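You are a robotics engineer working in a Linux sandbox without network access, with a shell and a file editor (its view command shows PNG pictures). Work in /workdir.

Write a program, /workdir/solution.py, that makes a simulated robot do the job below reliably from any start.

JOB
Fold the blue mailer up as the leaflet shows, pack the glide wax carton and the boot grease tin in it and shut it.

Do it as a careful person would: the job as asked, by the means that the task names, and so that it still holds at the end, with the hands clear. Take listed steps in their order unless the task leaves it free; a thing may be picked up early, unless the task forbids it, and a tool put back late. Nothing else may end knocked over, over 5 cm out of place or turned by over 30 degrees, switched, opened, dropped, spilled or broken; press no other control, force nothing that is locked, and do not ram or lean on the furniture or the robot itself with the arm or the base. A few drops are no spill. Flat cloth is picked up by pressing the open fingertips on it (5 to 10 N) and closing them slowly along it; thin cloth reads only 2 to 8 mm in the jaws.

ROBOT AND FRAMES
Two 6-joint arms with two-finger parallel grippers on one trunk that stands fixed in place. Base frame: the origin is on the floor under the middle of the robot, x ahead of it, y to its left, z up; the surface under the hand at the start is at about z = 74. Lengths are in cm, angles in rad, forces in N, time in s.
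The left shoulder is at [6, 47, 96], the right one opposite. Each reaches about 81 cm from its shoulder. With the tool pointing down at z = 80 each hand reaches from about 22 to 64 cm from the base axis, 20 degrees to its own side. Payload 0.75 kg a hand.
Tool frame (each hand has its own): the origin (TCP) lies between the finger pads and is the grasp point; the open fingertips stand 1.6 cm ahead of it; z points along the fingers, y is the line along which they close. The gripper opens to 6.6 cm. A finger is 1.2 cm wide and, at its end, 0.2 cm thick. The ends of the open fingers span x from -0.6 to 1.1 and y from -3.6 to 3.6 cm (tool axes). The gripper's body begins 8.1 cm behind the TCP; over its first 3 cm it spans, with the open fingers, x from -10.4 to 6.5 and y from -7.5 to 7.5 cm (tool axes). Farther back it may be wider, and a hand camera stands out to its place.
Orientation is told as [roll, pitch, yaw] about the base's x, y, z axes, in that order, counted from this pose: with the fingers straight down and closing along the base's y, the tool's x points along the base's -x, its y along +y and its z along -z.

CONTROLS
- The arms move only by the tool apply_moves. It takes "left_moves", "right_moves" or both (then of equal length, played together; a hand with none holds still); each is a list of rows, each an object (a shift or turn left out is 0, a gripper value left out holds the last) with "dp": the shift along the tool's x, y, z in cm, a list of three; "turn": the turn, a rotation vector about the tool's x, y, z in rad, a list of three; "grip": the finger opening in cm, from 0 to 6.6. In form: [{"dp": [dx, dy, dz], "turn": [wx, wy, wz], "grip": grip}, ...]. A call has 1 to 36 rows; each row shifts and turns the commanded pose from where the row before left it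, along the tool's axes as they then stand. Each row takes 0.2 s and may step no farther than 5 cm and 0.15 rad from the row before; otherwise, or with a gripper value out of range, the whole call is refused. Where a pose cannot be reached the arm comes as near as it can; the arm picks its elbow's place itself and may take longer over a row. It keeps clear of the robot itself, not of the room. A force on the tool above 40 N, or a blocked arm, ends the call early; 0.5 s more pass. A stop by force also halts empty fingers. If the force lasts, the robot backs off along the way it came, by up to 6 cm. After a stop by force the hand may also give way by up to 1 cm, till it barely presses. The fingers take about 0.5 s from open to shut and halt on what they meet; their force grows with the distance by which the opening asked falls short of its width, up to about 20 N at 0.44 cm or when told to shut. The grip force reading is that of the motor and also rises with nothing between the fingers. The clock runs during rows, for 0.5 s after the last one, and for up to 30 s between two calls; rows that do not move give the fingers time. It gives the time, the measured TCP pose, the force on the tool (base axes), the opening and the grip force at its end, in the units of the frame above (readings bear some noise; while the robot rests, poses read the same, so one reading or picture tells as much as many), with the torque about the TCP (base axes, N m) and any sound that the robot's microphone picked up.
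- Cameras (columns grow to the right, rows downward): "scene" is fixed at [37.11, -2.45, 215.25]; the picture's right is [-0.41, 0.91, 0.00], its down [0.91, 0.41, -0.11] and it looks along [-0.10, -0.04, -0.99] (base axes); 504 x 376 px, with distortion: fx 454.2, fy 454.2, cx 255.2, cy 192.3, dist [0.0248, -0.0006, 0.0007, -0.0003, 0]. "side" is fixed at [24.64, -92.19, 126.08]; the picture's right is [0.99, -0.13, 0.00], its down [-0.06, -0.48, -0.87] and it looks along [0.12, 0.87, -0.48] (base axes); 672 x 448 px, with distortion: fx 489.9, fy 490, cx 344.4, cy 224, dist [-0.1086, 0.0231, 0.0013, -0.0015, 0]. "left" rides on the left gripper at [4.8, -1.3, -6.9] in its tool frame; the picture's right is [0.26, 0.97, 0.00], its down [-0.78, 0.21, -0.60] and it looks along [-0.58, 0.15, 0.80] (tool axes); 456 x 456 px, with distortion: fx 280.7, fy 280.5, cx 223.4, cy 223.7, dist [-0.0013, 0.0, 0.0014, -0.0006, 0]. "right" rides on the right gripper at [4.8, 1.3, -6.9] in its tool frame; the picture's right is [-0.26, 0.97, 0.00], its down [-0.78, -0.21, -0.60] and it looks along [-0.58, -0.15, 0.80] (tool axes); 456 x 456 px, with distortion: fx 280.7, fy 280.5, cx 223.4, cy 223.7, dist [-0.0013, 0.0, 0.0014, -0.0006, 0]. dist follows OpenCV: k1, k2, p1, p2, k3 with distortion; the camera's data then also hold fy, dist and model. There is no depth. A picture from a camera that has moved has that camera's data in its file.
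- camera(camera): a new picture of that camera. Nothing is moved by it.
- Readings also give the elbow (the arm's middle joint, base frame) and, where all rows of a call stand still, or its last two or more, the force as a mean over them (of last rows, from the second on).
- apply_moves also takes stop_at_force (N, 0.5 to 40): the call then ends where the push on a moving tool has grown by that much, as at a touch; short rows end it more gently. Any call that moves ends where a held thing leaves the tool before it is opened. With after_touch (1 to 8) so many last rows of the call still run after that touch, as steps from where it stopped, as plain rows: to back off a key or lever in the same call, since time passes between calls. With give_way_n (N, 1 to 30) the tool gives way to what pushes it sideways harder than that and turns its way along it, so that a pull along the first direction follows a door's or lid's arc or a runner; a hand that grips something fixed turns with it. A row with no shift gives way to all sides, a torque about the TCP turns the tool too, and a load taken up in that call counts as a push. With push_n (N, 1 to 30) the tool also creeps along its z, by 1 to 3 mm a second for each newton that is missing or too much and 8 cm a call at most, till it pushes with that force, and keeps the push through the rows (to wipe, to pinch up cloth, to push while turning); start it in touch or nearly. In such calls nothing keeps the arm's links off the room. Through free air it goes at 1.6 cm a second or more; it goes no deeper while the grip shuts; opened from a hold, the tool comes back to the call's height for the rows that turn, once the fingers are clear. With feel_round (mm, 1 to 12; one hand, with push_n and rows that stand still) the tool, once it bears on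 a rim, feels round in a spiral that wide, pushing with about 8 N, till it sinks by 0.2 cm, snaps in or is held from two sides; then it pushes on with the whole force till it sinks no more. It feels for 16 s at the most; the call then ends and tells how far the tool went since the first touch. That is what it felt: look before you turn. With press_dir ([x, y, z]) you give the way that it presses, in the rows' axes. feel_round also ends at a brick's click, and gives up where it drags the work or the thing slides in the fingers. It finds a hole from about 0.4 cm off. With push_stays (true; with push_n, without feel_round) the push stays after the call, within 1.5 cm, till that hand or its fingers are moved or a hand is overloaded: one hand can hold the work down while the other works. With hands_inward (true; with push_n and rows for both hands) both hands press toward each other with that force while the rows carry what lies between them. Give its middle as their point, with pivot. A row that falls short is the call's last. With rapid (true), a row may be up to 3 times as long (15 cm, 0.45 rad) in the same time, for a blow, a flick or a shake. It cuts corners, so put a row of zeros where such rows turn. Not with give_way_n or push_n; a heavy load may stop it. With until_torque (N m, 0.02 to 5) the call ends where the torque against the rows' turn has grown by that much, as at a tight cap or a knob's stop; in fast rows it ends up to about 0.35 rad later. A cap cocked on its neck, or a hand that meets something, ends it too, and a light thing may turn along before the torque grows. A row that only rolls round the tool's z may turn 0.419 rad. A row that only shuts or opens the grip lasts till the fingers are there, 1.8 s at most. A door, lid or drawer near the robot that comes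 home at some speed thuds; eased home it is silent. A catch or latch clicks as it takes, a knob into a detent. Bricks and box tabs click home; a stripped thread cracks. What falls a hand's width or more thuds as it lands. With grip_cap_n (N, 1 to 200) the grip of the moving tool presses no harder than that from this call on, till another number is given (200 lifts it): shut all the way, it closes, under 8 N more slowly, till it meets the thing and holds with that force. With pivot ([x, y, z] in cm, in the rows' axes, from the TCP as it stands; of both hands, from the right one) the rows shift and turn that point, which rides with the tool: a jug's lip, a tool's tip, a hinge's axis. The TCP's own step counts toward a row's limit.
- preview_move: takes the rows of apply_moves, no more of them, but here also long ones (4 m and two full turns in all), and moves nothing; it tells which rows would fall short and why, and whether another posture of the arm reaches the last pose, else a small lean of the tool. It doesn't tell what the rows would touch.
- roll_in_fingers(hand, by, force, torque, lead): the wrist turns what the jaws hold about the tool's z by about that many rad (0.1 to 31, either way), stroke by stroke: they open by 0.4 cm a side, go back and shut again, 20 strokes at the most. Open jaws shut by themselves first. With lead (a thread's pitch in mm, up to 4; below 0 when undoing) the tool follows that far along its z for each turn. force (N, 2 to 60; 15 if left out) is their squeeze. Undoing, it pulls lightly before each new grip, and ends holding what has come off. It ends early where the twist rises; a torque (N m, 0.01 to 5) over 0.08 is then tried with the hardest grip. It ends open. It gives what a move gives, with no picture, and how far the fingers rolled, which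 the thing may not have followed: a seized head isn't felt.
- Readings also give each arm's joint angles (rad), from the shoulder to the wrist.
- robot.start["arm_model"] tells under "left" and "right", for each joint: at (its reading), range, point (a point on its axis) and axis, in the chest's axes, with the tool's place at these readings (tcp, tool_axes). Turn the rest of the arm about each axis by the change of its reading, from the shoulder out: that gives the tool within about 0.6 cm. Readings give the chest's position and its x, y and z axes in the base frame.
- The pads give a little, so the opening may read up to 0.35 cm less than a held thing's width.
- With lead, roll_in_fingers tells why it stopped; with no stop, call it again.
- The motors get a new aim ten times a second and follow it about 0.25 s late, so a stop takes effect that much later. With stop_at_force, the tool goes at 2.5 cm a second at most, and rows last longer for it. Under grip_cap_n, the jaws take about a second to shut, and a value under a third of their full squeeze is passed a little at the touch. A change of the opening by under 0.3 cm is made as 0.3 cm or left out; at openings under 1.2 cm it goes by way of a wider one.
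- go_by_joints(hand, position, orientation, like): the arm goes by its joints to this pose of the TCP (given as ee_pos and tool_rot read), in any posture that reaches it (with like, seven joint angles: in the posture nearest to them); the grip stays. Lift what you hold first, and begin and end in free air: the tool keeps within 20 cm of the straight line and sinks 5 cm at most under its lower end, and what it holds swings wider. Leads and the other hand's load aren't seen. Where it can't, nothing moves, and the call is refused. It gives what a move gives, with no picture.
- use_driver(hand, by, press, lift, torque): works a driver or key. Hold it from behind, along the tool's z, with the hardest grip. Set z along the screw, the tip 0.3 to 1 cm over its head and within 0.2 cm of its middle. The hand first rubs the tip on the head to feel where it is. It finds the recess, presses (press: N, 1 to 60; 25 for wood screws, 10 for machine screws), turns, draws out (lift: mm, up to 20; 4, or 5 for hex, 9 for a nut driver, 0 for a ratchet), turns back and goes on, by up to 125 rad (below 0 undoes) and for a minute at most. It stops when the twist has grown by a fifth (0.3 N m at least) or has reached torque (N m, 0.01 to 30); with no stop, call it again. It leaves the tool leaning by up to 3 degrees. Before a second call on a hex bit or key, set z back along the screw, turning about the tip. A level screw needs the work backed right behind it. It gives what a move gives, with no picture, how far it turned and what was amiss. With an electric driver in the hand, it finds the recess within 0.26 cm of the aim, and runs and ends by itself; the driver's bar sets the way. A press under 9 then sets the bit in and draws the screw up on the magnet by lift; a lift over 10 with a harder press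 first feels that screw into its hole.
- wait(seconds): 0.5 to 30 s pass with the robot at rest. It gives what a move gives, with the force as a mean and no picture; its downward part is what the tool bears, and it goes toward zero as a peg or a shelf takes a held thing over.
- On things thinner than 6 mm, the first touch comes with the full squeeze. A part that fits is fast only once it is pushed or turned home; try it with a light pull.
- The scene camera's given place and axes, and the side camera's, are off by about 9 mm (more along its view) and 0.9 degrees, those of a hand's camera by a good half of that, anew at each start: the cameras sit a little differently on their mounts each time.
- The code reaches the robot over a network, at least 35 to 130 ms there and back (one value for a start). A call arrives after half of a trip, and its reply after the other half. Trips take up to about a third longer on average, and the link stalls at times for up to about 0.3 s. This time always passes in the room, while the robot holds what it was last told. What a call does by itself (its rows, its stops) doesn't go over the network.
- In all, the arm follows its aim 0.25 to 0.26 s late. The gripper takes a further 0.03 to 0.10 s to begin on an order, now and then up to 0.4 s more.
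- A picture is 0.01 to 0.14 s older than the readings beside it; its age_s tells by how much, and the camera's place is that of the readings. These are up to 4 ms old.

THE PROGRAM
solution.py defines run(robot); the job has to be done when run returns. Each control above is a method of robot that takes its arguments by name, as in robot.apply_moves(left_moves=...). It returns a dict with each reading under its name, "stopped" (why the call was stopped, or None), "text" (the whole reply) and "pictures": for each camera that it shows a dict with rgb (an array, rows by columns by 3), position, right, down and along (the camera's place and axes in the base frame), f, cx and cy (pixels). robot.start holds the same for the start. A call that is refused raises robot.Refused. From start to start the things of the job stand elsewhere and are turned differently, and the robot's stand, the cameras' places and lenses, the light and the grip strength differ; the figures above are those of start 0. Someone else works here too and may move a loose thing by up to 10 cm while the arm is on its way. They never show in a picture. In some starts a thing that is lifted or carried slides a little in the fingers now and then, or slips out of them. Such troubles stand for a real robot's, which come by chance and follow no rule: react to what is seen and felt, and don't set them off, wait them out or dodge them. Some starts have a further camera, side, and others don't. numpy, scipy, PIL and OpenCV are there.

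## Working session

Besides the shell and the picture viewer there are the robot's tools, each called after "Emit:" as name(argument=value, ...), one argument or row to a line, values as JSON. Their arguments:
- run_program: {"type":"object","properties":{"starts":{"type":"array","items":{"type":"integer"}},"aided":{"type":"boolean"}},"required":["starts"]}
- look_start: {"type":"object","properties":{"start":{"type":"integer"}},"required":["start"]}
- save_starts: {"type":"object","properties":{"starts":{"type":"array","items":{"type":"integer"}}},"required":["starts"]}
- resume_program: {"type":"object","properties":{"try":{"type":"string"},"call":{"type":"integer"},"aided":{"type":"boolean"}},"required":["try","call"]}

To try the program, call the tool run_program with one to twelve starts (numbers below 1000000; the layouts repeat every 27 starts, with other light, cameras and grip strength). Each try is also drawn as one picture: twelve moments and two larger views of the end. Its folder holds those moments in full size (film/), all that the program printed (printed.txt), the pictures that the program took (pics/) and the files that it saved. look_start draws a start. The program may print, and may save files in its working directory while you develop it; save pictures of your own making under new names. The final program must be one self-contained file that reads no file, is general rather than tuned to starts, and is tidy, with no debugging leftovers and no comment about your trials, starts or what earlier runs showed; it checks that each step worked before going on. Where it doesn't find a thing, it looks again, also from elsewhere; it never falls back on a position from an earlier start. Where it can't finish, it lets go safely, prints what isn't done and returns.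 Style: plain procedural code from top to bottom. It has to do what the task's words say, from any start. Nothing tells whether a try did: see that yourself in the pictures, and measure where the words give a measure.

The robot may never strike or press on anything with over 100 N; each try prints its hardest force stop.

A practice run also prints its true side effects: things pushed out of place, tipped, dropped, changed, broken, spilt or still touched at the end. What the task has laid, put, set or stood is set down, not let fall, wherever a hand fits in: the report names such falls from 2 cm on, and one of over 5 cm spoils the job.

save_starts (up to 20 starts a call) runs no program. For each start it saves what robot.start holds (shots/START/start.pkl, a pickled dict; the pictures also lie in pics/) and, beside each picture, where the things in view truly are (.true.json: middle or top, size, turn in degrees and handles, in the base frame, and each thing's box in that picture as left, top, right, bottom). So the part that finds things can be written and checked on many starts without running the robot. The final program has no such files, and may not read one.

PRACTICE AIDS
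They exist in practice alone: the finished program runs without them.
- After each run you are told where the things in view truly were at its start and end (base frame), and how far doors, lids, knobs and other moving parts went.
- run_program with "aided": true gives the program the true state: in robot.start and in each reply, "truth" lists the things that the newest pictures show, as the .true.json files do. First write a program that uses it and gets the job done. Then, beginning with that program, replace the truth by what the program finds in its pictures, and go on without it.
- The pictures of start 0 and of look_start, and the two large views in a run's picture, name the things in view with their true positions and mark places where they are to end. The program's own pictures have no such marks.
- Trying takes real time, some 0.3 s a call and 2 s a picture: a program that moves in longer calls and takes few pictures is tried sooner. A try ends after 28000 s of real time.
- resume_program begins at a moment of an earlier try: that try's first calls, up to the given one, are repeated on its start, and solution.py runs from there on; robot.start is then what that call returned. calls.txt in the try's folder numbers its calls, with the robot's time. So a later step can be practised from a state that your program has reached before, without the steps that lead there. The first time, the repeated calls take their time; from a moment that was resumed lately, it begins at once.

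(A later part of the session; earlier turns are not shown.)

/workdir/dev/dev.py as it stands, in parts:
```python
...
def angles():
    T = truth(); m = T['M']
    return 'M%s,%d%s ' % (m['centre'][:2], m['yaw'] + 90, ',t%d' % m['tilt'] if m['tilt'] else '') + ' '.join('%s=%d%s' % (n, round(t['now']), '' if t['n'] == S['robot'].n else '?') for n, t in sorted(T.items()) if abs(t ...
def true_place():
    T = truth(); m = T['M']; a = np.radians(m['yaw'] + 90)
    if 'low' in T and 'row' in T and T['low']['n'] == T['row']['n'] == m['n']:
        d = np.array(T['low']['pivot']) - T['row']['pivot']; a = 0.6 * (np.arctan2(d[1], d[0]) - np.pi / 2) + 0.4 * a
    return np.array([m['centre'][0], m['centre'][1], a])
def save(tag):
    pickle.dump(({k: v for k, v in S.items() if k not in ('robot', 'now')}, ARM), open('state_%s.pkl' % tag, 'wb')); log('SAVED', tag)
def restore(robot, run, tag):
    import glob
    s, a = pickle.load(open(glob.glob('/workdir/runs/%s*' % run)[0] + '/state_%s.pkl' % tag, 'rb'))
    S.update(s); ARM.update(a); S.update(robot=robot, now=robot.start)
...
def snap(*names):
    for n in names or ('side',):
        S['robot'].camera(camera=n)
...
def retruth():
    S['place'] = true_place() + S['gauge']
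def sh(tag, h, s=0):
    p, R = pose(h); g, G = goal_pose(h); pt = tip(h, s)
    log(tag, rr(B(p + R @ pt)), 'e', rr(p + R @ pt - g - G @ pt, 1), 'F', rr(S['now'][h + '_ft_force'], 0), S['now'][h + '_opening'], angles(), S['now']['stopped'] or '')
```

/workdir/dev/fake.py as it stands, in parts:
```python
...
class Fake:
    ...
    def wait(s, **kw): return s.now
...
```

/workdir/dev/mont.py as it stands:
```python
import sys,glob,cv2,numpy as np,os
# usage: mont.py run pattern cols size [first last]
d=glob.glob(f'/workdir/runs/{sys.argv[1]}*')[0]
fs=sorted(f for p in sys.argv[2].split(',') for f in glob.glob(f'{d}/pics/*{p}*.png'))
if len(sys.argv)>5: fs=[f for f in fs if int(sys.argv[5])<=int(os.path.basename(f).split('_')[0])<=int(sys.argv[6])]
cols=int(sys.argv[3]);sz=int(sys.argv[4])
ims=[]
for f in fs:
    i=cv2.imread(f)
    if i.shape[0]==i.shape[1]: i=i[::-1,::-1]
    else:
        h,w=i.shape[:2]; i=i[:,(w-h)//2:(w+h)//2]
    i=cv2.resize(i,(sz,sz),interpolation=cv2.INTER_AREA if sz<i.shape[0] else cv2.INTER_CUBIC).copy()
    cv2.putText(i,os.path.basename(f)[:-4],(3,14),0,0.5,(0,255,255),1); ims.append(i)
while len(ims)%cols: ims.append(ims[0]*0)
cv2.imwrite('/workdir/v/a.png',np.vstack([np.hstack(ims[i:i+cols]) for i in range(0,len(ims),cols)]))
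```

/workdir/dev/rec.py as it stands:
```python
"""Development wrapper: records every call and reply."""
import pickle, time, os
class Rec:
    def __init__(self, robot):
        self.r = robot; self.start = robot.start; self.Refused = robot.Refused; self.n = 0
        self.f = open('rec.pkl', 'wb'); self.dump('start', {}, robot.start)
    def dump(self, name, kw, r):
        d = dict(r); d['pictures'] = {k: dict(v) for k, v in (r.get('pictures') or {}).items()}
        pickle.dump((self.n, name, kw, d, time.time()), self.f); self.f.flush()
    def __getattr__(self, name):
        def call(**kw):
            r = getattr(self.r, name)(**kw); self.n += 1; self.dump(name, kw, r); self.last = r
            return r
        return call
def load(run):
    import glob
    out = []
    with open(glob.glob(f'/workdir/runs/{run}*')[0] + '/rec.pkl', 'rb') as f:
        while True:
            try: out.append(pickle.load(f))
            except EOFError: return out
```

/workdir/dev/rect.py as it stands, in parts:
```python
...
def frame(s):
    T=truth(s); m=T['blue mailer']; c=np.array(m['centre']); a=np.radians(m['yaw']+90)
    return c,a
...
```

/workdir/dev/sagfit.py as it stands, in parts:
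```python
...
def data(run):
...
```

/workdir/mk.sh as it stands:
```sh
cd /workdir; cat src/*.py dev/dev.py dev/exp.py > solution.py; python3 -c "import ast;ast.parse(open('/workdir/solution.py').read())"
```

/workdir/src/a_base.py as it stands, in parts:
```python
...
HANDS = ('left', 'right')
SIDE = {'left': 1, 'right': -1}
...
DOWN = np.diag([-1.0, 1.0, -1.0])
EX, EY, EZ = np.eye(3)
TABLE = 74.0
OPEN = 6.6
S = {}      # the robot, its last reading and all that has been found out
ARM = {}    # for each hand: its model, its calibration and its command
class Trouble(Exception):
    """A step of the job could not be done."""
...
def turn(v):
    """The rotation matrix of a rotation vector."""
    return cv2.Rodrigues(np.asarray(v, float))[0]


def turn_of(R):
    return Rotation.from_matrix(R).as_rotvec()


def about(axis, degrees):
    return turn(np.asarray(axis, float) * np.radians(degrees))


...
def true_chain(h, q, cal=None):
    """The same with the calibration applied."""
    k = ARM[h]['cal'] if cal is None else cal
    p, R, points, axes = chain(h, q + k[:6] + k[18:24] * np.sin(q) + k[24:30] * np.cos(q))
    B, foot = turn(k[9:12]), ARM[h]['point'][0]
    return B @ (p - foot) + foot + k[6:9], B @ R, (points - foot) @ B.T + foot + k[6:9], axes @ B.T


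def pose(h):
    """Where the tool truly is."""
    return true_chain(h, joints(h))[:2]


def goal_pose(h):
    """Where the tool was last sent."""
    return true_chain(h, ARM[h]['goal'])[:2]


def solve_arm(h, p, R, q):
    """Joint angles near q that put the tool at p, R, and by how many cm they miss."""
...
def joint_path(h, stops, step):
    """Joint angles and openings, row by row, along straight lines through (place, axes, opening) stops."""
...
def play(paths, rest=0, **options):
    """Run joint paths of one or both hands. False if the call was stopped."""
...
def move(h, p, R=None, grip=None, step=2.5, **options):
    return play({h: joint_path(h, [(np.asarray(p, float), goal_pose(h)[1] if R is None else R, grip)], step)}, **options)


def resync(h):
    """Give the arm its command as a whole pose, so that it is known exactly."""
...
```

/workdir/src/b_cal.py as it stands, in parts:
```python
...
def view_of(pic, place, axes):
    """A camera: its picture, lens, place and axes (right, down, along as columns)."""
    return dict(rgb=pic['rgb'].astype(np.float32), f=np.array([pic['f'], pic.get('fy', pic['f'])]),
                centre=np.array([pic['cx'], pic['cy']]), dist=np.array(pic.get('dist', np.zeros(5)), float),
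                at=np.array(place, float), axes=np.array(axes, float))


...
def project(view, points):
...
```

Emit:
resume_program(
  try="runs/018_start13",
  call=116,
  aided=true,
)

```text
start 13: the program ran to its end; ended at 574 s after 33 calls; force stops 0; side effects: coach mailer is still touched; picture: runs/019_start13/film.png
truly, at the start (base frame, cm): blue mailer middle [36.8, 0.3, 74.1], turned -91.0 degrees; glide wax carton middle [48.6, 25.7, 74.9], turned -35.0 degrees; blue mailer inside top [37.2, 0.2, 74.3], turned -91.0 degrees; boot grease tin middle [44.0, -35.3, 74.9], turned -97.0 degrees; blue mailer right wall top middle [36.5, -15.7, 74.1], turned to 0.0 degrees (shut 90.0, open 0.0); blue mailer right outer wall middle [36.6, -12.2, 74.1], turned to -0.0 degrees (shut 90.0, open 0.0); blue mailer right inner wall middle [36.5, -19.2, 74.1], turned to 0.0 degrees (shut 90.0, open 0.0); blue mailer right back ear middle [45.3, -11.4, 74.1], turned to 0.0 degrees (shut 90.0, open 0.0); blue mailer right front ear middle [27.9, -11.1, 74.1], turned to -0.0 degrees (shut 90.0, open 0.0); blue mailer left outer wall middle [37.0, 12.7, 74.1], turned to -0.0 degrees (shut 90.0, open 0.0); blue mailer left front ear middle [28.3, 11.9, 74.1], turned to -0.0 degrees (shut 90.0, open 0.0); blue mailer right lid wing middle [54.1, -10.6, 74.1], turned to 0.0 degrees (shut 90.0, open 0.0); blue mailer left wall top middle [37.1, 16.2, 74.1], turned to 0.0 degrees (shut 90.0, open 0.0); blue mailer back wall middle [45.6, 0.1, 74.1], turned to -0.0 degrees (shut 90.0, open 0.0); blue mailer left inner wall middle [37.2, 19.7, 74.1], turned to 0.0 degrees (shut 90.0, open 0.0); blue mailer front wall middle [28.0, 0.4, 74.1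], turned to 0.0 degrees (shut 90.0, open 0.0)
truly, at the end (base frame, cm): blue mailer middle [38.3, -0.6, 74.1], turned -90.0 degrees; glide wax carton middle [48.6, 25.7, 74.9], turned -35.0 degrees; blue mailer inside top [38.7, -0.6, 74.3], turned -90.0 degrees; boot grease tin middle [44.0, -35.3, 74.9], turned -97.0 degrees; blue mailer left back ear middle [47.0, 10.9, 74.2], turned to 0.0 degrees (shut 90.0, open 0.0); blue mailer left outer wall middle [38.3, 11.9, 74.1], turned to 0.0 degrees (shut 90.0, open 0.0); blue mailer back wall middle [47.1, -0.6, 74.1], turned to 0.0 degrees (shut 90.0, open 0.0); blue mailer right back ear middle [47.0, -9.4, 76.7], turned to 93.2 degrees (shut 90.0, open 0.0); blue mailer left wall top middle [38.4, 15.4, 74.2], turned to 0.0 degrees (shut 90.0, open 0.0); blue mailer right wall top middle [38.3, -16.5, 74.2], turned to 0.0 degrees (shut 90.0, open 0.0); blue mailer right inner wall middle [38.3, -20.0, 74.2], turned to -0.0 degrees (shut 90.0, open 0.0); blue mailer right outer wall middle [38.3, -13.1, 74.2], turned to -0.0 degrees (shut 90.0, open 0.0); blue mailer left inner wall middle [38.4, 18.9, 74.2], turned to -0.0 degrees (shut 90.0, open 0.0); blue mailer right lid wing middle [55.8, -11.1, 74.2], turned to 0.0 degrees (shut 90.0, open 0.0); blue mailer left front ear middle [29.7, 11.0, 74.2], turned to 0.0 degrees (shut 90.0, open 0.0); blue mailer left lid wing middle [55.8, 9.9, 74.2], turned to 0.0 degrees (shut 90.0, open 0.0)
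truly, parts that move: blue mailer right wall top turns from 90 (shut) to 0 (open) degrees: 0 at the start, 0 to 0 on the way, 0 at the end; blue mailer right outer wall turns from 90 (shut) to 0 (open) degrees: -0 at the start, -0 to -0 on the way, -0 at the end; blue mailer right inner wall turns from 90 (shut) to 0 (open) degrees: 0 at the start, 0 to 0 on the way, -0 at the end; blue mailer right back ear turns from 90 (shut) to 0 (open) degrees: 0 at the start, 0 to 155.4 on the way, 93.2 at the end; blue mailer right front ear turns from 90 (shut) to 0 (open) degrees: -0 at the start, -0 to -0 on the way, -0 at the end; blue mailer left outer wall turns from 90 (shut) to 0 (open) degrees: -0 at the start, -0 to -0 on the way, 0 at the end; blue mailer left front ear turns from 90 (shut) to 0 (open) degrees: -0 at the start, -0 to -0 on the way, 0 at the end; blue mailer right lid wing turns from 90 (shut) to 0 (open) degrees: 0 at the start, 0 to 0 on the way, 0 at the end
```

```bash
cd /workdir; cut -d' ' -f1-3,9- runs/019*/log.txt; tail -1 runs/019*/calls.txt
```

```text
4 ear 120 0.0 M[38.3,-0.5],0 rbe=124 
5 rest [8.16,-16.01,5.83] M[38.3,-0.5],0 rbe=63 
7 ear 120 0.0 M[38.3,-0.5],0 rbe=123 
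8 held 30
9 rest [8.21,-15.95,5.69] M[38.3,-0.5],0 rbe=75 
11 ear 120 0.0 M[38.3,-0.5],0 rbe=124 
12 held 30
13 rest [8.23,-16.17,5.77] M[38.3,-0.5],0 rbe=76 
15 ear 120 0.0 M[38.3,-0.5],0 rbe=120 
17 held 60
18 rest [8.17,-16.17,5.8] M[38.3,-0.5],0 rbe=76 
20 ear 120 0.0 M[38.3,-0.5],0 rbe=120 
24 held 120
25 rest [8.18,-16.04,5.89] M[38.3,-0.5],0 rbe=76 
27 ear 150 0.0 M[38.3,-0.5],0 rbe=150 
28 rest [7.93,-15.96,5.76] M[38.3,-0.5],0 rbe=82 
30 ear 150 0.0 M[38.3,-0.5],0 rbe=152 
31 held 30
32 rest [8.08,-15.94,5.73] M[38.3,-0.5],0 rbe=93 
33 wait 30
149 574.4 s wait
```

```bash
cd /workdir; cat > dev/kfit.py <<'E'
exec(open('/workdir/dev/sagfit.py').read().split("if __name__")[0])
np.set_printoptions(linewidth=200,suppress=True)
for run in sys.argv[1:]:
    rec={x[0]:x[3] for x in load(run)}
    D=data(run)
    for h in HANDS:
        E=[];T=[]
        for n,hh,qc,qm,hist,F,(p,R,pts,ax) in D:
            if hh!=h: continue
            T.append(np.cross(ax,(p-pts)/100)@np.array(F)+ax@np.array(rec[n][h+'_moment'])); E.append(qm-qc)
        E=np.array(E);T=np.array(T)
        f=[np.polyfit(T[:,j],E[:,j],1) for j in range(6)]
        print(run,h[0],len(E),'K',np.round([1/x[0] for x in f]),'off',np.round([1000*x[1] for x in f]),'sd',np.round([1000*np.std(E[:,j]-np.polyval(f[j],T[:,j])) for j in range(6)]),'Tsd',np.round(T.std(0),2))
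E
python3 dev/kfit.py 008_start13 008_start26 010
cat > dev/shape.py <<'E'
import numpy as np
def box(x,y,z,step=0.8):
    g=[np.linspace(a,b,max(2,int(abs(b-a)/step)+2)) for a,b in (x,y,z)]
    P=np.array(np.meshgrid(*g)).reshape(3,-1).T
    m=sum((P[:,i]==g[i][0])|(P[:,i]==g[i][-1]) for i in range(3))>=1
    return P[m]
def gripper(g):
    parts={}
    for s,n in((1,'f+'),(-1,'f-')):
        P=[]
        for d in np.arange(0,9.01,0.4):
            x0,x1=-0.19-0.196*d,0.85+0.222*min(d,7); t=min(0.2+0.37*d,2.9)
            P+=[[x,s*(g/2+y),1.64-d] for x in np.linspace(x0,x1,4) for y in (0,t)]
        parts[n]=np.array(P)
    parts['rail']=box((-2.6,2.6),(-max(6.3,g/2+4.2),max(6.3,g/2+4.2)),(-9.6,-8.1))
    parts['body']=box((-2.6,2.6),(-3.2,3.2),(-21,-9.6),1.5)
    parts['d405']=np.r_[box((-10.4,-6),(-2.1,2.1),(-12.5,-9.2)),box((-6,-2.6),(-1.5,1.5),(-13,-11))]
    parts['cam']=box((3.2,6.5),(-2.8,2.8),(-9.5,-6.9))
    return parts
E
cat > dev/ov.py <<'E'
import sys; sys.path.insert(0,'/workdir/dev')
exec(open('/workdir/src/a_base.py').read()); exec(open('/workdir/src/b_cal.py').read())
from rec import load; from shape import gripper; import pickle
s,a=pickle.load(open('/workdir/runs/010_start13/state_cal.pkl','rb')); ARM.update(a)
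rec=load('012'); now={}
for n,name,kw,r,t in rec:
    now.update({k:v for k,v in r.items() if v is not None})
    if name=='camera' and kw['camera']=='side': break
S['now']=now; pic=r['pictures']['side']; v=view_of(pic,pic['position'],np.array([pic['right'],pic['down'],pic['along']]).T)
im=cv2.resize(np.clip(pic['rgb'][...,::-1]*1.8,0,255).astype(np.uint8),None,fx=4,fy=4,interpolation=cv2.INTER_CUBIC); raw=im.copy()
for h in HANDS:
    p,R=pose(h)
    for (k,P),c in zip(gripper(now[h+'_opening']).items(),[(0,255,0),(0,255,0),(0,0,255),(255,255,0),(255,0,255),(0,255,255)]):
        cv2.polylines(im,[cv2.convexHull((project(v,P@R.T+p)*4+1.5).astype(np.int32))],True,c,1)
cv2.imwrite('/workdir/v/a.png',im[400:1300,950:2250])
E
python3 dev/ov.py
```

```text
008_start13 l 47 K [2753.  272.  285.  123. -482.  -29.] off [ 2.  9.  6. -3.  1.  3.] sd [ 4. 10.  5.  7.  5.  8.] Tsd [0.65 0.92 2.48 0.24 1.47 0.06]
008_start13 r 47 K [-3034.   494.   285.   309.  -738.   -31.] off [ 0. 14. 11. -1. -5.  0.] sd [ 4. 13.  7.  7.  5.  7.] Tsd [0.55 0.91 2.55 0.17 1.73 0.06]
008_start26 l 47 K [-59889.    191.    364.   6767.  17953.    344.] off [ 0. 15.  6. -3. -0.  3.] sd [ 3. 11.  5.  4.  6.  5.] Tsd [0.64 0.83 2.48 0.23 1.75 0.05]
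008_start26 r 47 K [ 1082.  1685.   354.  -298. -1139.    44.] off [ 0. 19.  8. -2. -0. -2.] sd [ 3. 12.  6.  4.  6.  5.] Tsd [0.59 0.95 2.93 0.2  1.96 0.05]
010 l 10 K [  385.   129.   346. -1633. -1733.   -12.] off [-4. -2.  1.  4. -1. -2.] sd [ 4. 11.  5.  9.  4.  9.] Tsd [0.87 0.78 2.54 0.35 1.59 0.05]
010 r 72 K [598. 198. 261.  68. 413. -27.] off [ 1. -5. -3.  0.  4.  2.] sd [ 4.  6.  4.  9.  5. 12.] Tsd [0.44 1.55 1.35 0.31 0.83 0.08]
```

View /workdir/v/a.png

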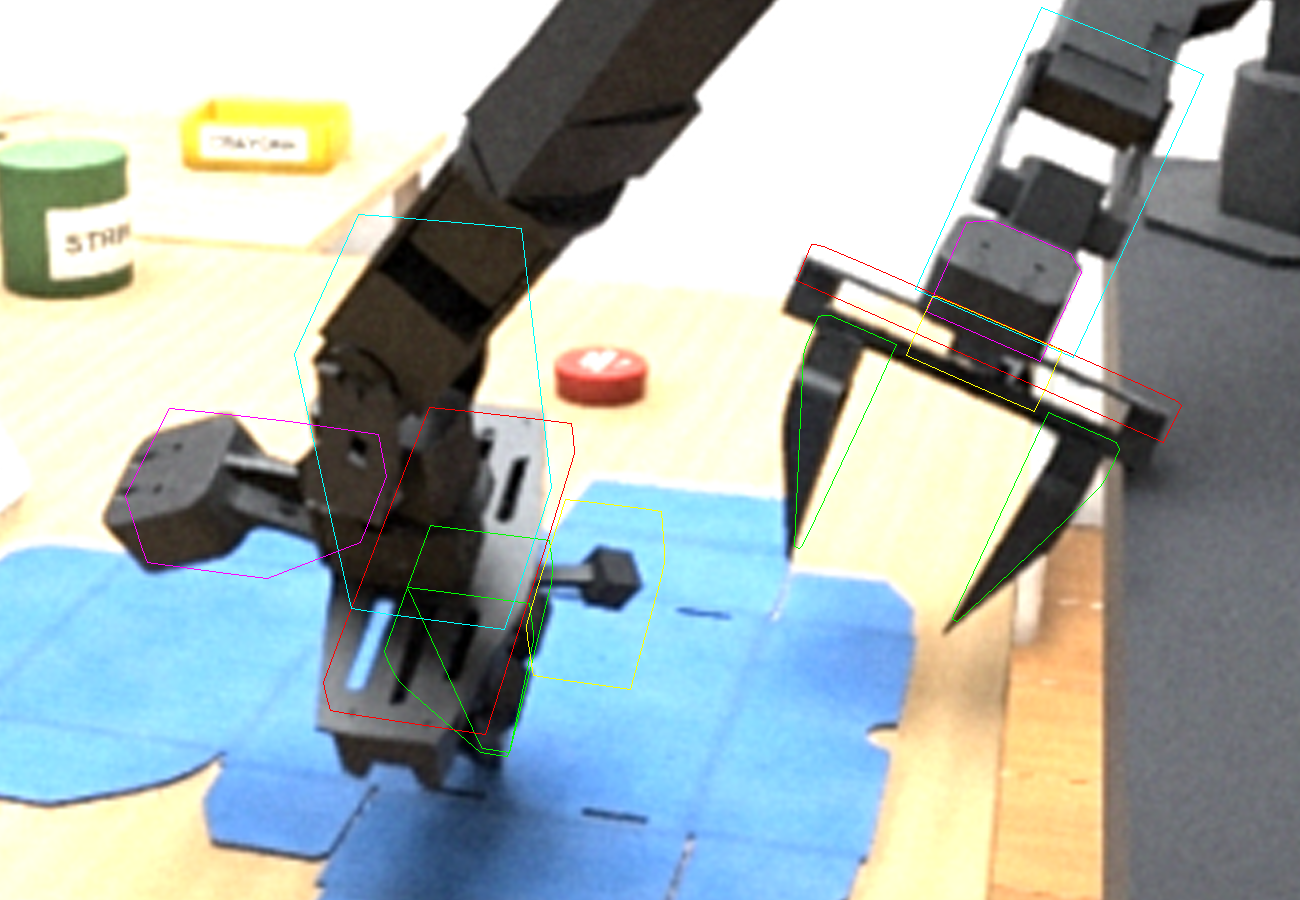

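```bash
cd /workdir; cat > src/c_box.py <<'E'


# ---------------------------------------------------------------- the mailer

# The blank's own axes: u toward the lid, v to the left, z up, from the middle of its bottom.
CARD = 0.3


def panel_table():
    """Each panel's parent, a point on its crease, the way it points when flat, and its flat outline."""
    def both(half):
        return half + [(u, -v) for u, v in half[::-1]]
    table = {'base': (None, (0, 0), (1, 0), both([(-5.65, 9.33), (5.65, 9.33)])),
             'front': ('base', (-5.65, 0), (-1, 0), both([(-11.95, 9), (-5.65, 9)])),
             'back': ('base', (5.65, 0), (1, 0), both([(5.65, 9), (11.94, 9)])),
             'lid': ('back', (11.94, 0), (1, 0), both([(11.94, 8.2), (22.9, 8.2)])),
             'flap': ('lid', (22.9, 0), (1, 0), both([(22.9, 7.7), (26.5, 7.7), (27.9, 7.1), (28.5, 5.7)]))}
    ear = [(6.0, 9), (6.0, 14.2), (10.3, 14.2), (11.65, 11.9), (11.65, 9)]
    wing = [(12.1, 8.2), (12.6, 9.8), (13.8, 11.2), (15.3, 12.4), (17, 13.55), (20.4, 13.55), (22.2, 8.2)]
    for h, s in SIDE.items():
        for name, parent, outline in [('front ear', 'front', [(-u, v) for u, v in ear[::-1]]),
                                      ('back ear', 'back', ear), ('wing', 'lid', wing),
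                                      ('outer', 'base', [(-5.7, 9.33), (-5.7, 15.63), (5.7, 15.63), (5.7, 9.33)]),
                                      ('top', h + ' outer', [(-5.7, 15.63), (-5.7, 16.3), (5.7, 16.3), (5.7, 15.63)]),
                                      ('inner', h + ' top', [(-5.4, 16.3), (-5.15, 22.45), (5.15, 22.45), (5.4, 16.3)])]:
            table[h + ' ' + name] = (parent, (0, s * outline[0][1]), (0, s), [(u, s * v) for u, v in outline][::s])
    return table


PANELS = panel_table()


def panel_poses(angles):
    """For each panel the turn and shift that take its flat place to its folded one."""
    poses = {'base': (np.eye(3), np.zeros(3))}
    for name, (parent, point, way, _) in list(PANELS.items())[1:]:
        R, t = poses[parent]
        A, c = about([way[1], -way[0], 0], angles.get(name, 0)), np.array([*point, CARD / 2])
        poses[name] = R @ A, R @ (c - A @ c) + t
    return poses


def on_panel(name, u, v, z, angles):
    """Where a point of the flat blank comes to lie."""
    R, t = panel_poses(angles)[name]
    return R @ [u, v, z] + t
E
python3 - <<'E'
s=open('/workdir/dev/shape.py').read()
s=s.replace("def gripper(g):","def gripper(g,hand='right'):")
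s=s.replace("parts['rail']=box((-2.6,2.6),(-max(6.3,g/2+4.2),max(6.3,g/2+4.2)),(-9.6,-8.1))","parts['rail']=box((-2.8,2.8),(-7.5,7.5),(-9.6,-7.4))")
s=s.replace("parts['cam']=box((3.2,6.5),(-2.8,2.8),(-9.5,-6.9))","y=1.5 if hand=='right' else -1.5; parts['cam']=box((3,6.6),(y-1,y+1),(-9.2,-7.0))")
s=s.replace("box((-10.4,-6),(-2.1,2.1),(-12.5,-9.2))","box((-10.8,-6),(-2.1,2.1),(-12.5,-8.8))")
s=s.replace("def box","import functools\ndef box").replace("def gripper","@functools.lru_cache(None)\ndef gripper")
open('/workdir/dev/shape.py','w').write(s)
E
cat > dev/clear.py <<'E'
"""Clearances in the blank's frame (z=0 table). exec after src files."""
import sys; sys.path.insert(0,'/workdir/dev')
for f in ('a_base','b_cal','c_box'): exec(open('/workdir/src/%s.py'%f).read())
from shape import gripper
import pickle
from scipy.spatial import cKDTree
_s,_a=pickle.load(open('/workdir/runs/010_start13/state_cal.pkl','rb')); ARM.update(_a)
def poly_dist(P,poly):
    poly=np.array(poly,float); a=poly; b=np.roll(poly,-1,0); d=b-a
    rel=P[:,None,:2]-a; t=np.clip((rel*d).sum(-1)/(d*d).sum(-1),0,1)
    e=np.linalg.norm(rel-t[...,None]*d,axis=-1).min(1)
    cr=d[:,0]*rel[...,1]-d[:,1]*rel[...,0]; ins=(cr<=1e-9).all(1)|(cr>=-1e-9).all(1)
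    return np.hypot(np.where(ins,0,e),P[:,2]-0.15)-0.15
def cloud(h,at,R,g,s=0,skip=0.0):
    p=np.array(at)-R@[0.3,s*g/2,1.64]
    return {k:(P[P[:,2]<1.64-skip] if k[0]=='f' and skip else P)@R.T+p for k,P in gripper(round(g,1),h).items()}
def clearance(h,at,R,g,angles,s=0,skip=1.0,xc=36,other=None,ignore=()):
    out={}; poses=panel_poses(angles)
    for k,P in cloud(h,at,R,g,s,skip).items():
        for n,(A,t) in poses.items():
            if n not in ignore: out[k+'/'+n]=poly_dist((P-t)@A,PANELS[n][3]).min()
        out[k+'/table']=P[:,2].min()
        out[k+'/plate']=np.linalg.norm(np.maximum(0,np.c_[P[:,0]+xc-16.5,4.3-P[:,2],P[:,2]-9.3]),axis=1).min()-1
        if other is not None: out[k+'/hand']=cKDTree(np.vstack(list(other.values()))).query(P)[0].min()-0.3
    return out
def worst(c,n=3): return ' '.join('%s=%.1f'%(k,v) for k,v in sorted(c.items(),key=lambda kv:kv[1])[:n])
def reach(h,at,R,g=0,s=0,xc=36,yc=0):
    p=np.array(at)-R@[0.3,s*g/2,1.64]+[xc,yc,TABLE]
    q,m=solve_arm(h,np.array([36,SIDE[h]*20,88.]),DOWN,np.array([0.6,0.2,1.8,0,1.1,0.6])); p0,R0=true_chain(h,q)[:2]; w=turn_of(R@R0.T)
    for i in range(1,9): q,m=solve_arm(h,p0+(p-p0)*i/8,turn(w*i/8)@R0,q)
    return q,m
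def tool(s,el,az,roll=0):
    e,a=np.radians([el,az]); f=np.array([np.cos(e)*np.sin(a),s*np.cos(e)*np.cos(a),np.sin(e)])
    return about(EZ,-s*az)@about(EX,-s*(90-el))@DOWN@about(EZ,s*roll)
E
cat > /tmp/t.py <<'E'
exec(open('/workdir/dev/clear.py').read())
h,s='right',-1
print(np.round(tool(s,35,30),2))
for th in (35,50,70,90,120,146):
    ang={'back':th,'right back ear':15}
    at=on_panel('back',5.65+5.2,-8,-0.1,ang); res=[]
    for el in (15,20,25,30,35,45,60):
        for az in (0,15,30,45,60):
            for roll in (0,45,90,-45,-90):
                R=tool(s,el,az,roll); c=clearance(h,at,R,0,ang,skip=1.5); res.append((min(min(c.values()),0.6),el,az,roll,worst(c,1)))
    res.sort(key=lambda r:(-round(r[0],1),r[2],abs(r[3])))
    print(th,[(r[1:4],r[4],round(reach(h,at,tool(s,*r[1:4]))[1],1)) for r in res[:4]])
E
python3 /tmp/t.py
```

```text
[[-0.87 -0.29 -0.41]
 [-0.5   0.5   0.71]
 [ 0.    0.82 -0.57]]
35 [((60, 0, 90), 'f-/right wing=0.2', np.float64(0.0)), ((60, 0, -90), 'f+/right wing=0.2', np.float64(0.0)), ((60, 0, 0), 'f-/right back ear=0.1', np.float64(0.0)), ((60, 0, 45), 'f-/right back ear=0.1', np.float64(0.0))]
50 [((35, 0, 45), 'f+/right wing=0.1', np.float64(0.0)), ((15, 45, 90), 'f+/right wing=0.1', np.float64(10.9)), ((30, 0, 45), 'f+/right back ear=-0.0', np.float64(0.0)), ((20, 15, 45), 'f+/right wing=0.0', np.float64(0.0))]
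70 [((15, 60, 45), 'rail/table=0.5', np.float64(29.1)), ((20, 60, 45), 'f+/right wing=0.5', np.float64(27.2)), ((15, 60, 90), 'f+/right wing=0.5', np.float64(11.9)), ((15, 45, 45), 'f+/right wing=0.4', np.float64(7.5))]
90 [((15, 45, 45), 'f+/right back ear=0.6', np.float64(3.7)), ((20, 45, 45), 'f+/right back ear=0.6', np.float64(1.2)), ((15, 45, 90), 'f+/right wing=0.6', np.float64(3.1)), ((20, 60, 0), 'f+/right wing=0.8', np.float64(7.6))]
120 [((35, 30, 0), 'f-/right back ear=0.6', np.float64(0.0)), ((30, 30, 90), 'f+/right back ear=0.6', np.float64(0.0)), ((35, 30, 90), 'f+/right back ear=0.6', np.float64(0.0)), ((35, 30, -90), 'f-/right back ear=0.6', np.float64(0.0))]
146 [((60, 0, -45), 'f-/right wing=0.6', np.float64(0.0)), ((60, 0, 90), 'f+/right wing=0.6', np.float64(0.0)), ((60, 0, -90), 'f-/right wing=0.6', np.float64(0.0)), ((60, 15, 0), 'f-/right back ear=0.8', np.float64(0.0))]
```

```bash
cd /workdir; python3 - <<'E'
s=open('dev/clear.py').read()
s=s.replace("    return np.hypot(np.where(ins,0,e),P[:,2]-0.15)-0.15","""    z=P[:,2]-0.15; d=np.hypot(np.where(ins,0,e),z)-0.15
    if ins.any() and z[ins].max()>0>z[ins].min(): d=d*0-min(z[ins].max(),-z[ins].min(),e[ins].max())-0.15
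    return d""")
open('dev/clear.py','w').write(s)
E
cat > src/e_moves.py <<'E'


# ---------------------------------------------------------------- moves about the mailer

TIP = np.array([0.33, 0, 1.64])


def to_world(point):
    x, y, yaw = S['place']
    return np.array([x, y, TABLE]) + turn([0, 0, yaw]) @ np.asarray(point, float)


def to_blank(point):
    return turn([0, 0, -S['place'][2]]) @ (point - to_world([0, 0, 0]))


def stance(h, point, rise, swing=0, roll=0, grip=0, finger=0):
    """The tool's place, axes and opening that put a fingertip at a point of the blank's frame.

    The hand stands to its own side, rise degrees above the table and swung toward the lid.
    finger is 1 for the outer fingertip, -1 for the inner one and 0 for the point between them.
    """
    s = SIDE[h]
    R = turn([0, 0, S['place'][2]]) @ about(EZ, -s * swing) @ about(EX, s * (rise - 90)) @ DOWN @ about(EZ, s * roll)
    return to_world(point) - R @ (TIP + [0, s * finger * grip / 2, 0]), R, grip


def fingertip(h, finger=0):
    """Where a fingertip is, in the blank's frame."""
    p, R = pose(h)
    return to_blank(p + R @ (TIP + [0, SIDE[h] * finger * S['now'][h + '_opening'] / 2, 0]))


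def go(h, *stops, step=2.5, **options):
    return play({h: joint_path(h, stops, step)}, **options)


def shift(h, by, grip=None, **options):
    """Move the tool by a vector of the blank's frame."""
    return move(h, goal_pose(h)[0] + turn([0, 0, S['place'][2]]) @ np.asarray(by, float), grip=grip, **options)


def pause(seconds):
    S['now'] = S['robot'].wait(seconds=seconds)


def touch_down(h, load, finger=0):
    """Lower the hand from just above the table until it lags its goal by load (cm)."""
    for _ in range(8):
        before = pose(h)[0][2]
        lag = before - goal_pose(h)[0][2]
        by = np.clip(fingertip(h, finger)[2] - 0.5 + load - lag, 0.25, 0.8)
        shift(h, [0, 0, -by], step=0.5)
        lag = pose(h)[0][2] - goal_pose(h)[0][2]
        if lag > load - 0.1 and fingertip(h, finger)[2] < 0.9:
            return
    raise Trouble('the %s hand does not find the table' % h)


def hold(h, u, v, rise=55, swing=0, load=0.7):
    """Pin the blank to the table with shut fingers."""
    go(h, stance(h, [u, v + SIDE[h] * 2, 9], rise, swing), stance(h, [u, v, 1.2], rise, swing))
    touch_down(h, load)


def lift_edge(h, u, v, length, angle):
    """Push a fingertip against a flat panel's outer edge at (u, v) and drag the edge up."""
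    s = SIDE[h]
    go(h, stance(h, [u, s * (v + 1.5), 6], 68, grip=OPEN, finger=1), stance(h, [u, s * (v + 1.0), 1.0], 68, grip=OPEN, finger=1))
    touch_down(h, 0.35, 1); sh('down', h, s)
    shift(h, [0, -s * 0.5, -0.4], grip=4.4, step=0.2); sh('in', h, s)
    play({h: [(ARM[h]['goal'], 0)]}, grip_cap_n=4); sh('cap', h, s)
    p, R = goal_pose(h)
    for part in np.array_split(np.radians(np.arange(4, angle + 1, 4)), 3):
        way = [turn([0, 0, S['place'][2]]) @ [0, -s * (length * (1 - np.cos(a)) + 0.4), length * np.sin(a) + 0.5] for a in part]
        go(h, *[(p + d, R, 0) for d in way], step=0.25); sh('up', h, s)
    held = S['now'][h + '_opening'] > 0.5
    shift(h, [0, s * 2.5, 0], grip=OPEN, grip_cap_n=200); sh('off', h, s)
    return held
E
cat > dev/exp.py <<'E'
def wall_point(e, s, angle, r, v=8.2):
    return on_panel('back' if e > 0 else 'front', e * (5.65 + r), s * v, -0.2, {'back': angle, 'front': angle})
def run(robot):
    robot = Rec(robot); restore(robot, '010', 'cal'); snap('scene')
    S['gauge'] = S['place'] - true_place(); S['gauge'][2] = 0
    for h in HANDS: resync(h)
    h = 'right'; s = -1
    move(h, [36, -25, 90], DOWN); snap('right')
    hold('left', 3, 3); sh('hold', 'left'); retruth()
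    lift_edge(h, 8.0, 14.2, 5.2, 36); save('ear'); retruth()
    go(h, stance(h, [9, s * 16.5, 3], 42), stance(h, [9, s * 15.5, 0.8], 42)); sh('a', h)
    go(h, stance(h, [9, s * 15.0, 0.45], 42), step=0.5); sh('b', h)
    go(h, stance(h, [9.3, s * 12, 0.7], 42), step=0.5); sh('c', h)
    go(h, stance(h, [10, s * 9.5, 1.2], 40), step=0.5); sh('d', h); snap('side')
    for a, rise, swing in ((30, 36, 5), (50, 30, 15), (70, 28, 25), (85, 30, 28), (98, 32, 28)):
        go(h, stance(h, wall_point(1, s, a, 4.6, 8.8), rise, swing), step=0.7); sh('w%d' % a, h)
        if a in (50, 98): snap('side')
    pause(3); sh('held', h)
    go(h, stance(h, wall_point(1, s, 60, 4.6, 8.8), 28, 22), stance(h, wall_point(1, s, 45, 4.6, 10), 28, 18), stance(h, wall_point(1, s, 45, 4.6, 18), 28, 10), stance(h, [5, s * 25, 14], 50), step=1.2); sh('rest', h); save('back1'); snap('side')
E
sh mk.sh; python3 dev/fake.py 010 34 2>&1 | tail -1
```

```text
dry run ok
```

Emit:
resume_program(
  try="runs/010_start13",
  call=34,
  aided=true,
)

```text
start 13: the program ran to its end; ended at 92 s after 34 calls; force stops 0; side effects: coach mailer is still touched; picture: runs/020_start13/film.png
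truly, at the start (base frame, cm): blue mailer middle [36.8, 0.3, 74.1], turned -91.0 degrees; glide wax carton middle [48.6, 25.7, 74.9], turned -35.0 degrees; blue mailer inside top [37.2, 0.2, 74.3], turned -91.0 degrees; boot grease tin middle [44.0, -35.3, 74.9], turned -97.0 degrees; blue mailer right wall top middle [36.5, -15.7, 74.1], turned to 0.0 degrees (shut 90.0, open 0.0); blue mailer right outer wall middle [36.6, -12.2, 74.1], turned to -0.0 degrees (shut 90.0, open 0.0); blue mailer right inner wall middle [36.5, -19.2, 74.1], turned to 0.0 degrees (shut 90.0, open 0.0); blue mailer right back ear middle [45.3, -11.4, 74.1], turned to 0.0 degrees (shut 90.0, open 0.0); blue mailer right front ear middle [27.9, -11.1, 74.1], turned to -0.0 degrees (shut 90.0, open 0.0); blue mailer left outer wall middle [37.0, 12.7, 74.1], turned to -0.0 degrees (shut 90.0, open 0.0); blue mailer left front ear middle [28.3, 11.9, 74.1], turned to -0.0 degrees (shut 90.0, open 0.0); blue mailer right lid wing middle [54.1, -10.6, 74.1], turned to 0.0 degrees (shut 90.0, open 0.0); blue mailer left wall top middle [37.1, 16.2, 74.1], turned to 0.0 degrees (shut 90.0, open 0.0); blue mailer back wall middle [45.6, 0.1, 74.1], turned to -0.0 degrees (shut 90.0, open 0.0); blue mailer left inner wall middle [37.2, 19.7, 74.1], turned to 0.0 degrees (shut 90.0, open 0.0); blue mailer front wall middle [28.0, 0.4, 74.1], turned to 0.0 degrees (shut 90.0, open 0.0)
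truly, at the end (base frame, cm): blue mailer middle [37.3, 0.1, 74.1], turned -89.0 degrees; glide wax carton middle [48.6, 25.7, 74.9], turned -35.0 degrees; blue mailer inside top [37.7, 0.1, 74.3], turned -89.0 degrees; boot grease tin middle [44.0, -35.3, 74.9], turned -97.0 degrees; blue mailer back wall middle [46.1, 0.3, 74.1], turned to 0.0 degrees (shut 90.0, open 0.0); blue mailer left back ear middle [45.7, 11.8, 74.2], turned to 0.0 degrees (shut 90.0, open 0.0); blue mailer left outer wall middle [37.1, 12.6, 74.2], turned to 0.0 degrees (shut 90.0, open 0.0); blue mailer front wall middle [28.5, 0.0, 74.2], turned to 0.0 degrees (shut 90.0, open 0.0); blue mailer left wall top middle [37.0, 16.1, 74.2], turned to -0.0 degrees (shut 90.0, open 0.0); blue mailer lid middle [54.7, 0.4, 74.1], turned to -0.0 degrees (shut 90.0, open 0.0); blue mailer left front ear middle [28.4, 11.5, 74.2], turned to 0.0 degrees (shut 90.0, open 0.0); blue mailer left lid wing middle [54.6, 11.0, 74.2], turned to 0.0 degrees (shut 90.0, open 0.0); blue mailer right back ear middle [46.2, -11.2, 74.2], turned to 0.0 degrees (shut 90.0, open 0.0); blue mailer right outer wall middle [37.5, -12.4, 74.2], turned to 0.0 degrees (shut 90.0, open 0.0); blue mailer left inner wall middle [36.9, 19.5, 74.2], turned to -0.0 degrees (shut 90.0, open 0.0); blue mailer right inner wall middle [37.6, -19.3, 74.2], turned to -0.0 degrees (shut 90.0, open 0.0)
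truly, parts that move: blue mailer right wall top turns from 90 (shut) to 0 (open) degrees: 0 at the start, 0 to 0 on the way, -0 at the end; blue mailer right outer wall turns from 90 (shut) to 0 (open) degrees: -0 at the start, -0 to -0 on the way, 0 at the end; blue mailer right inner wall turns from 90 (shut) to 0 (open) degrees: 0 at the start, 0 to 0 on the way, -0 at the end; blue mailer right back ear turns from 90 (shut) to 0 (open) degrees: 0 at the start, 0 to 11.2 on the way, 0 at the end; blue mailer right front ear turns from 90 (shut) to 0 (open) degrees: -0 at the start, -0 to -0 on the way, -0 at the end; blue mailer left outer wall turns from 90 (shut) to 0 (open) degrees: -0 at the start, -0 to -0 on the way, 0 at the end; blue mailer left front ear turns from 90 (shut) to 0 (open) degrees: -0 at the start, -0 to -0 on the way, 0 at the end; blue mailer right lid wing turns from 90 (shut) to 0 (open) degrees: 0 at the start, 0 to 0 on the way, 0 at the end
```

```bash
cd /workdir; cat runs/020*/log.txt; python3 dev/mont.py 020 side 4 380
```

```text
9 hold [3.42,2.56,0.44] e [0.4,-0.4,0.9] F [-6,6,12] 0.0 M[37,-0.1],-1  
13 down [8.35,-15.06,0.14] e [0.3,0.1,0.4] F [-6,-5,13] 6.6 M[37.1,-0.1],-1  
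14 in [8.69,-14.19,0.12] e [0.7,-0.5,0.4] F [-14,-13,11] 4.45 M[37.1,-0.1],-1  
15 cap [8.93,-14.04,0.06] e [0.9,-0.9,0.1] F [-6,-10,11] 3.2 M[37.2,0],0  
16 up [9.17,-13.67,1.15] e [1.1,-1.6,-0.6] F [2,-5,-6] 1.98 M[37.2,0.2],1 rbe=11 
17 up [7.99,-10.73,2.92] e [-0,0.1,-0.2] F [3,1,-6] 0.0 M[37.3,0.2],1  
18 up [8.03,-10.36,3.74] e [0,-0.1,-0.3] F [2,1,-6] 0.0 M[37.3,0.2],1  
19 off [7.89,-16.13,2.53] e [-0.1,-0.3,-0.3] F [8,4,-6] 6.6 M[37.3,0.2],1  
19 SAVED ear
20 a [9.35,-15.48,0.83] e [0.3,0,0] F [-8,-3,6] 0.0 M[37.3,0.2],1  
21 b [9.29,-14.96,0.46] e [0.3,0,0] F [-7,-3,5] 0.0 M[37.3,0.2],1  
22 c [9.52,-12.03,0.69] e [0.2,-0,-0] F [-7,-4,4] 0.0 M[37.3,0.2],1  
23 d [9.98,-9.34,1.22] e [-0,0.2,0] F [-8,-4,6] 0.0 M[37.3,0.2],1  
25 w30 [9.85,-8.76,2.03] e [0,0,-0.1] F [-9,-4,5] 0.0 M[37.3,0.2],1  
26 w50 [8.92,-8.92,3.33] e [0,-0.1,-0.1] F [-10,-4,5] 0.0 M[37.3,0.2],1  
28 w70 [7.72,-8.93,4.25] e [0.1,-0.1,-0.1] F [-12,-4,4] 0.0 M[37.3,0.2],1  
29 w85 [6.09,-8.95,4.08] e [-0.3,-0.2,-0.6] F [11,6,-9] 0.0 M[37.3,0.2],1  
30 w98 [5,-9.02,4.09] e [-0.4,-0.2,-0.7] F [13,6,-8] 0.0 M[37.3,0.1],1  
32 held [4.96,-9.06,4.08] e [-0.4,-0.3,-0.7] F [11,4,-6] 0.0 M[37.3,0.1],1  
33 rest [5.03,-25.14,13.72] e [0,-0.1,-0.3] F [10,1,-4] 0.0 M[37.3,0.1],1  
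33 SAVED back1
```

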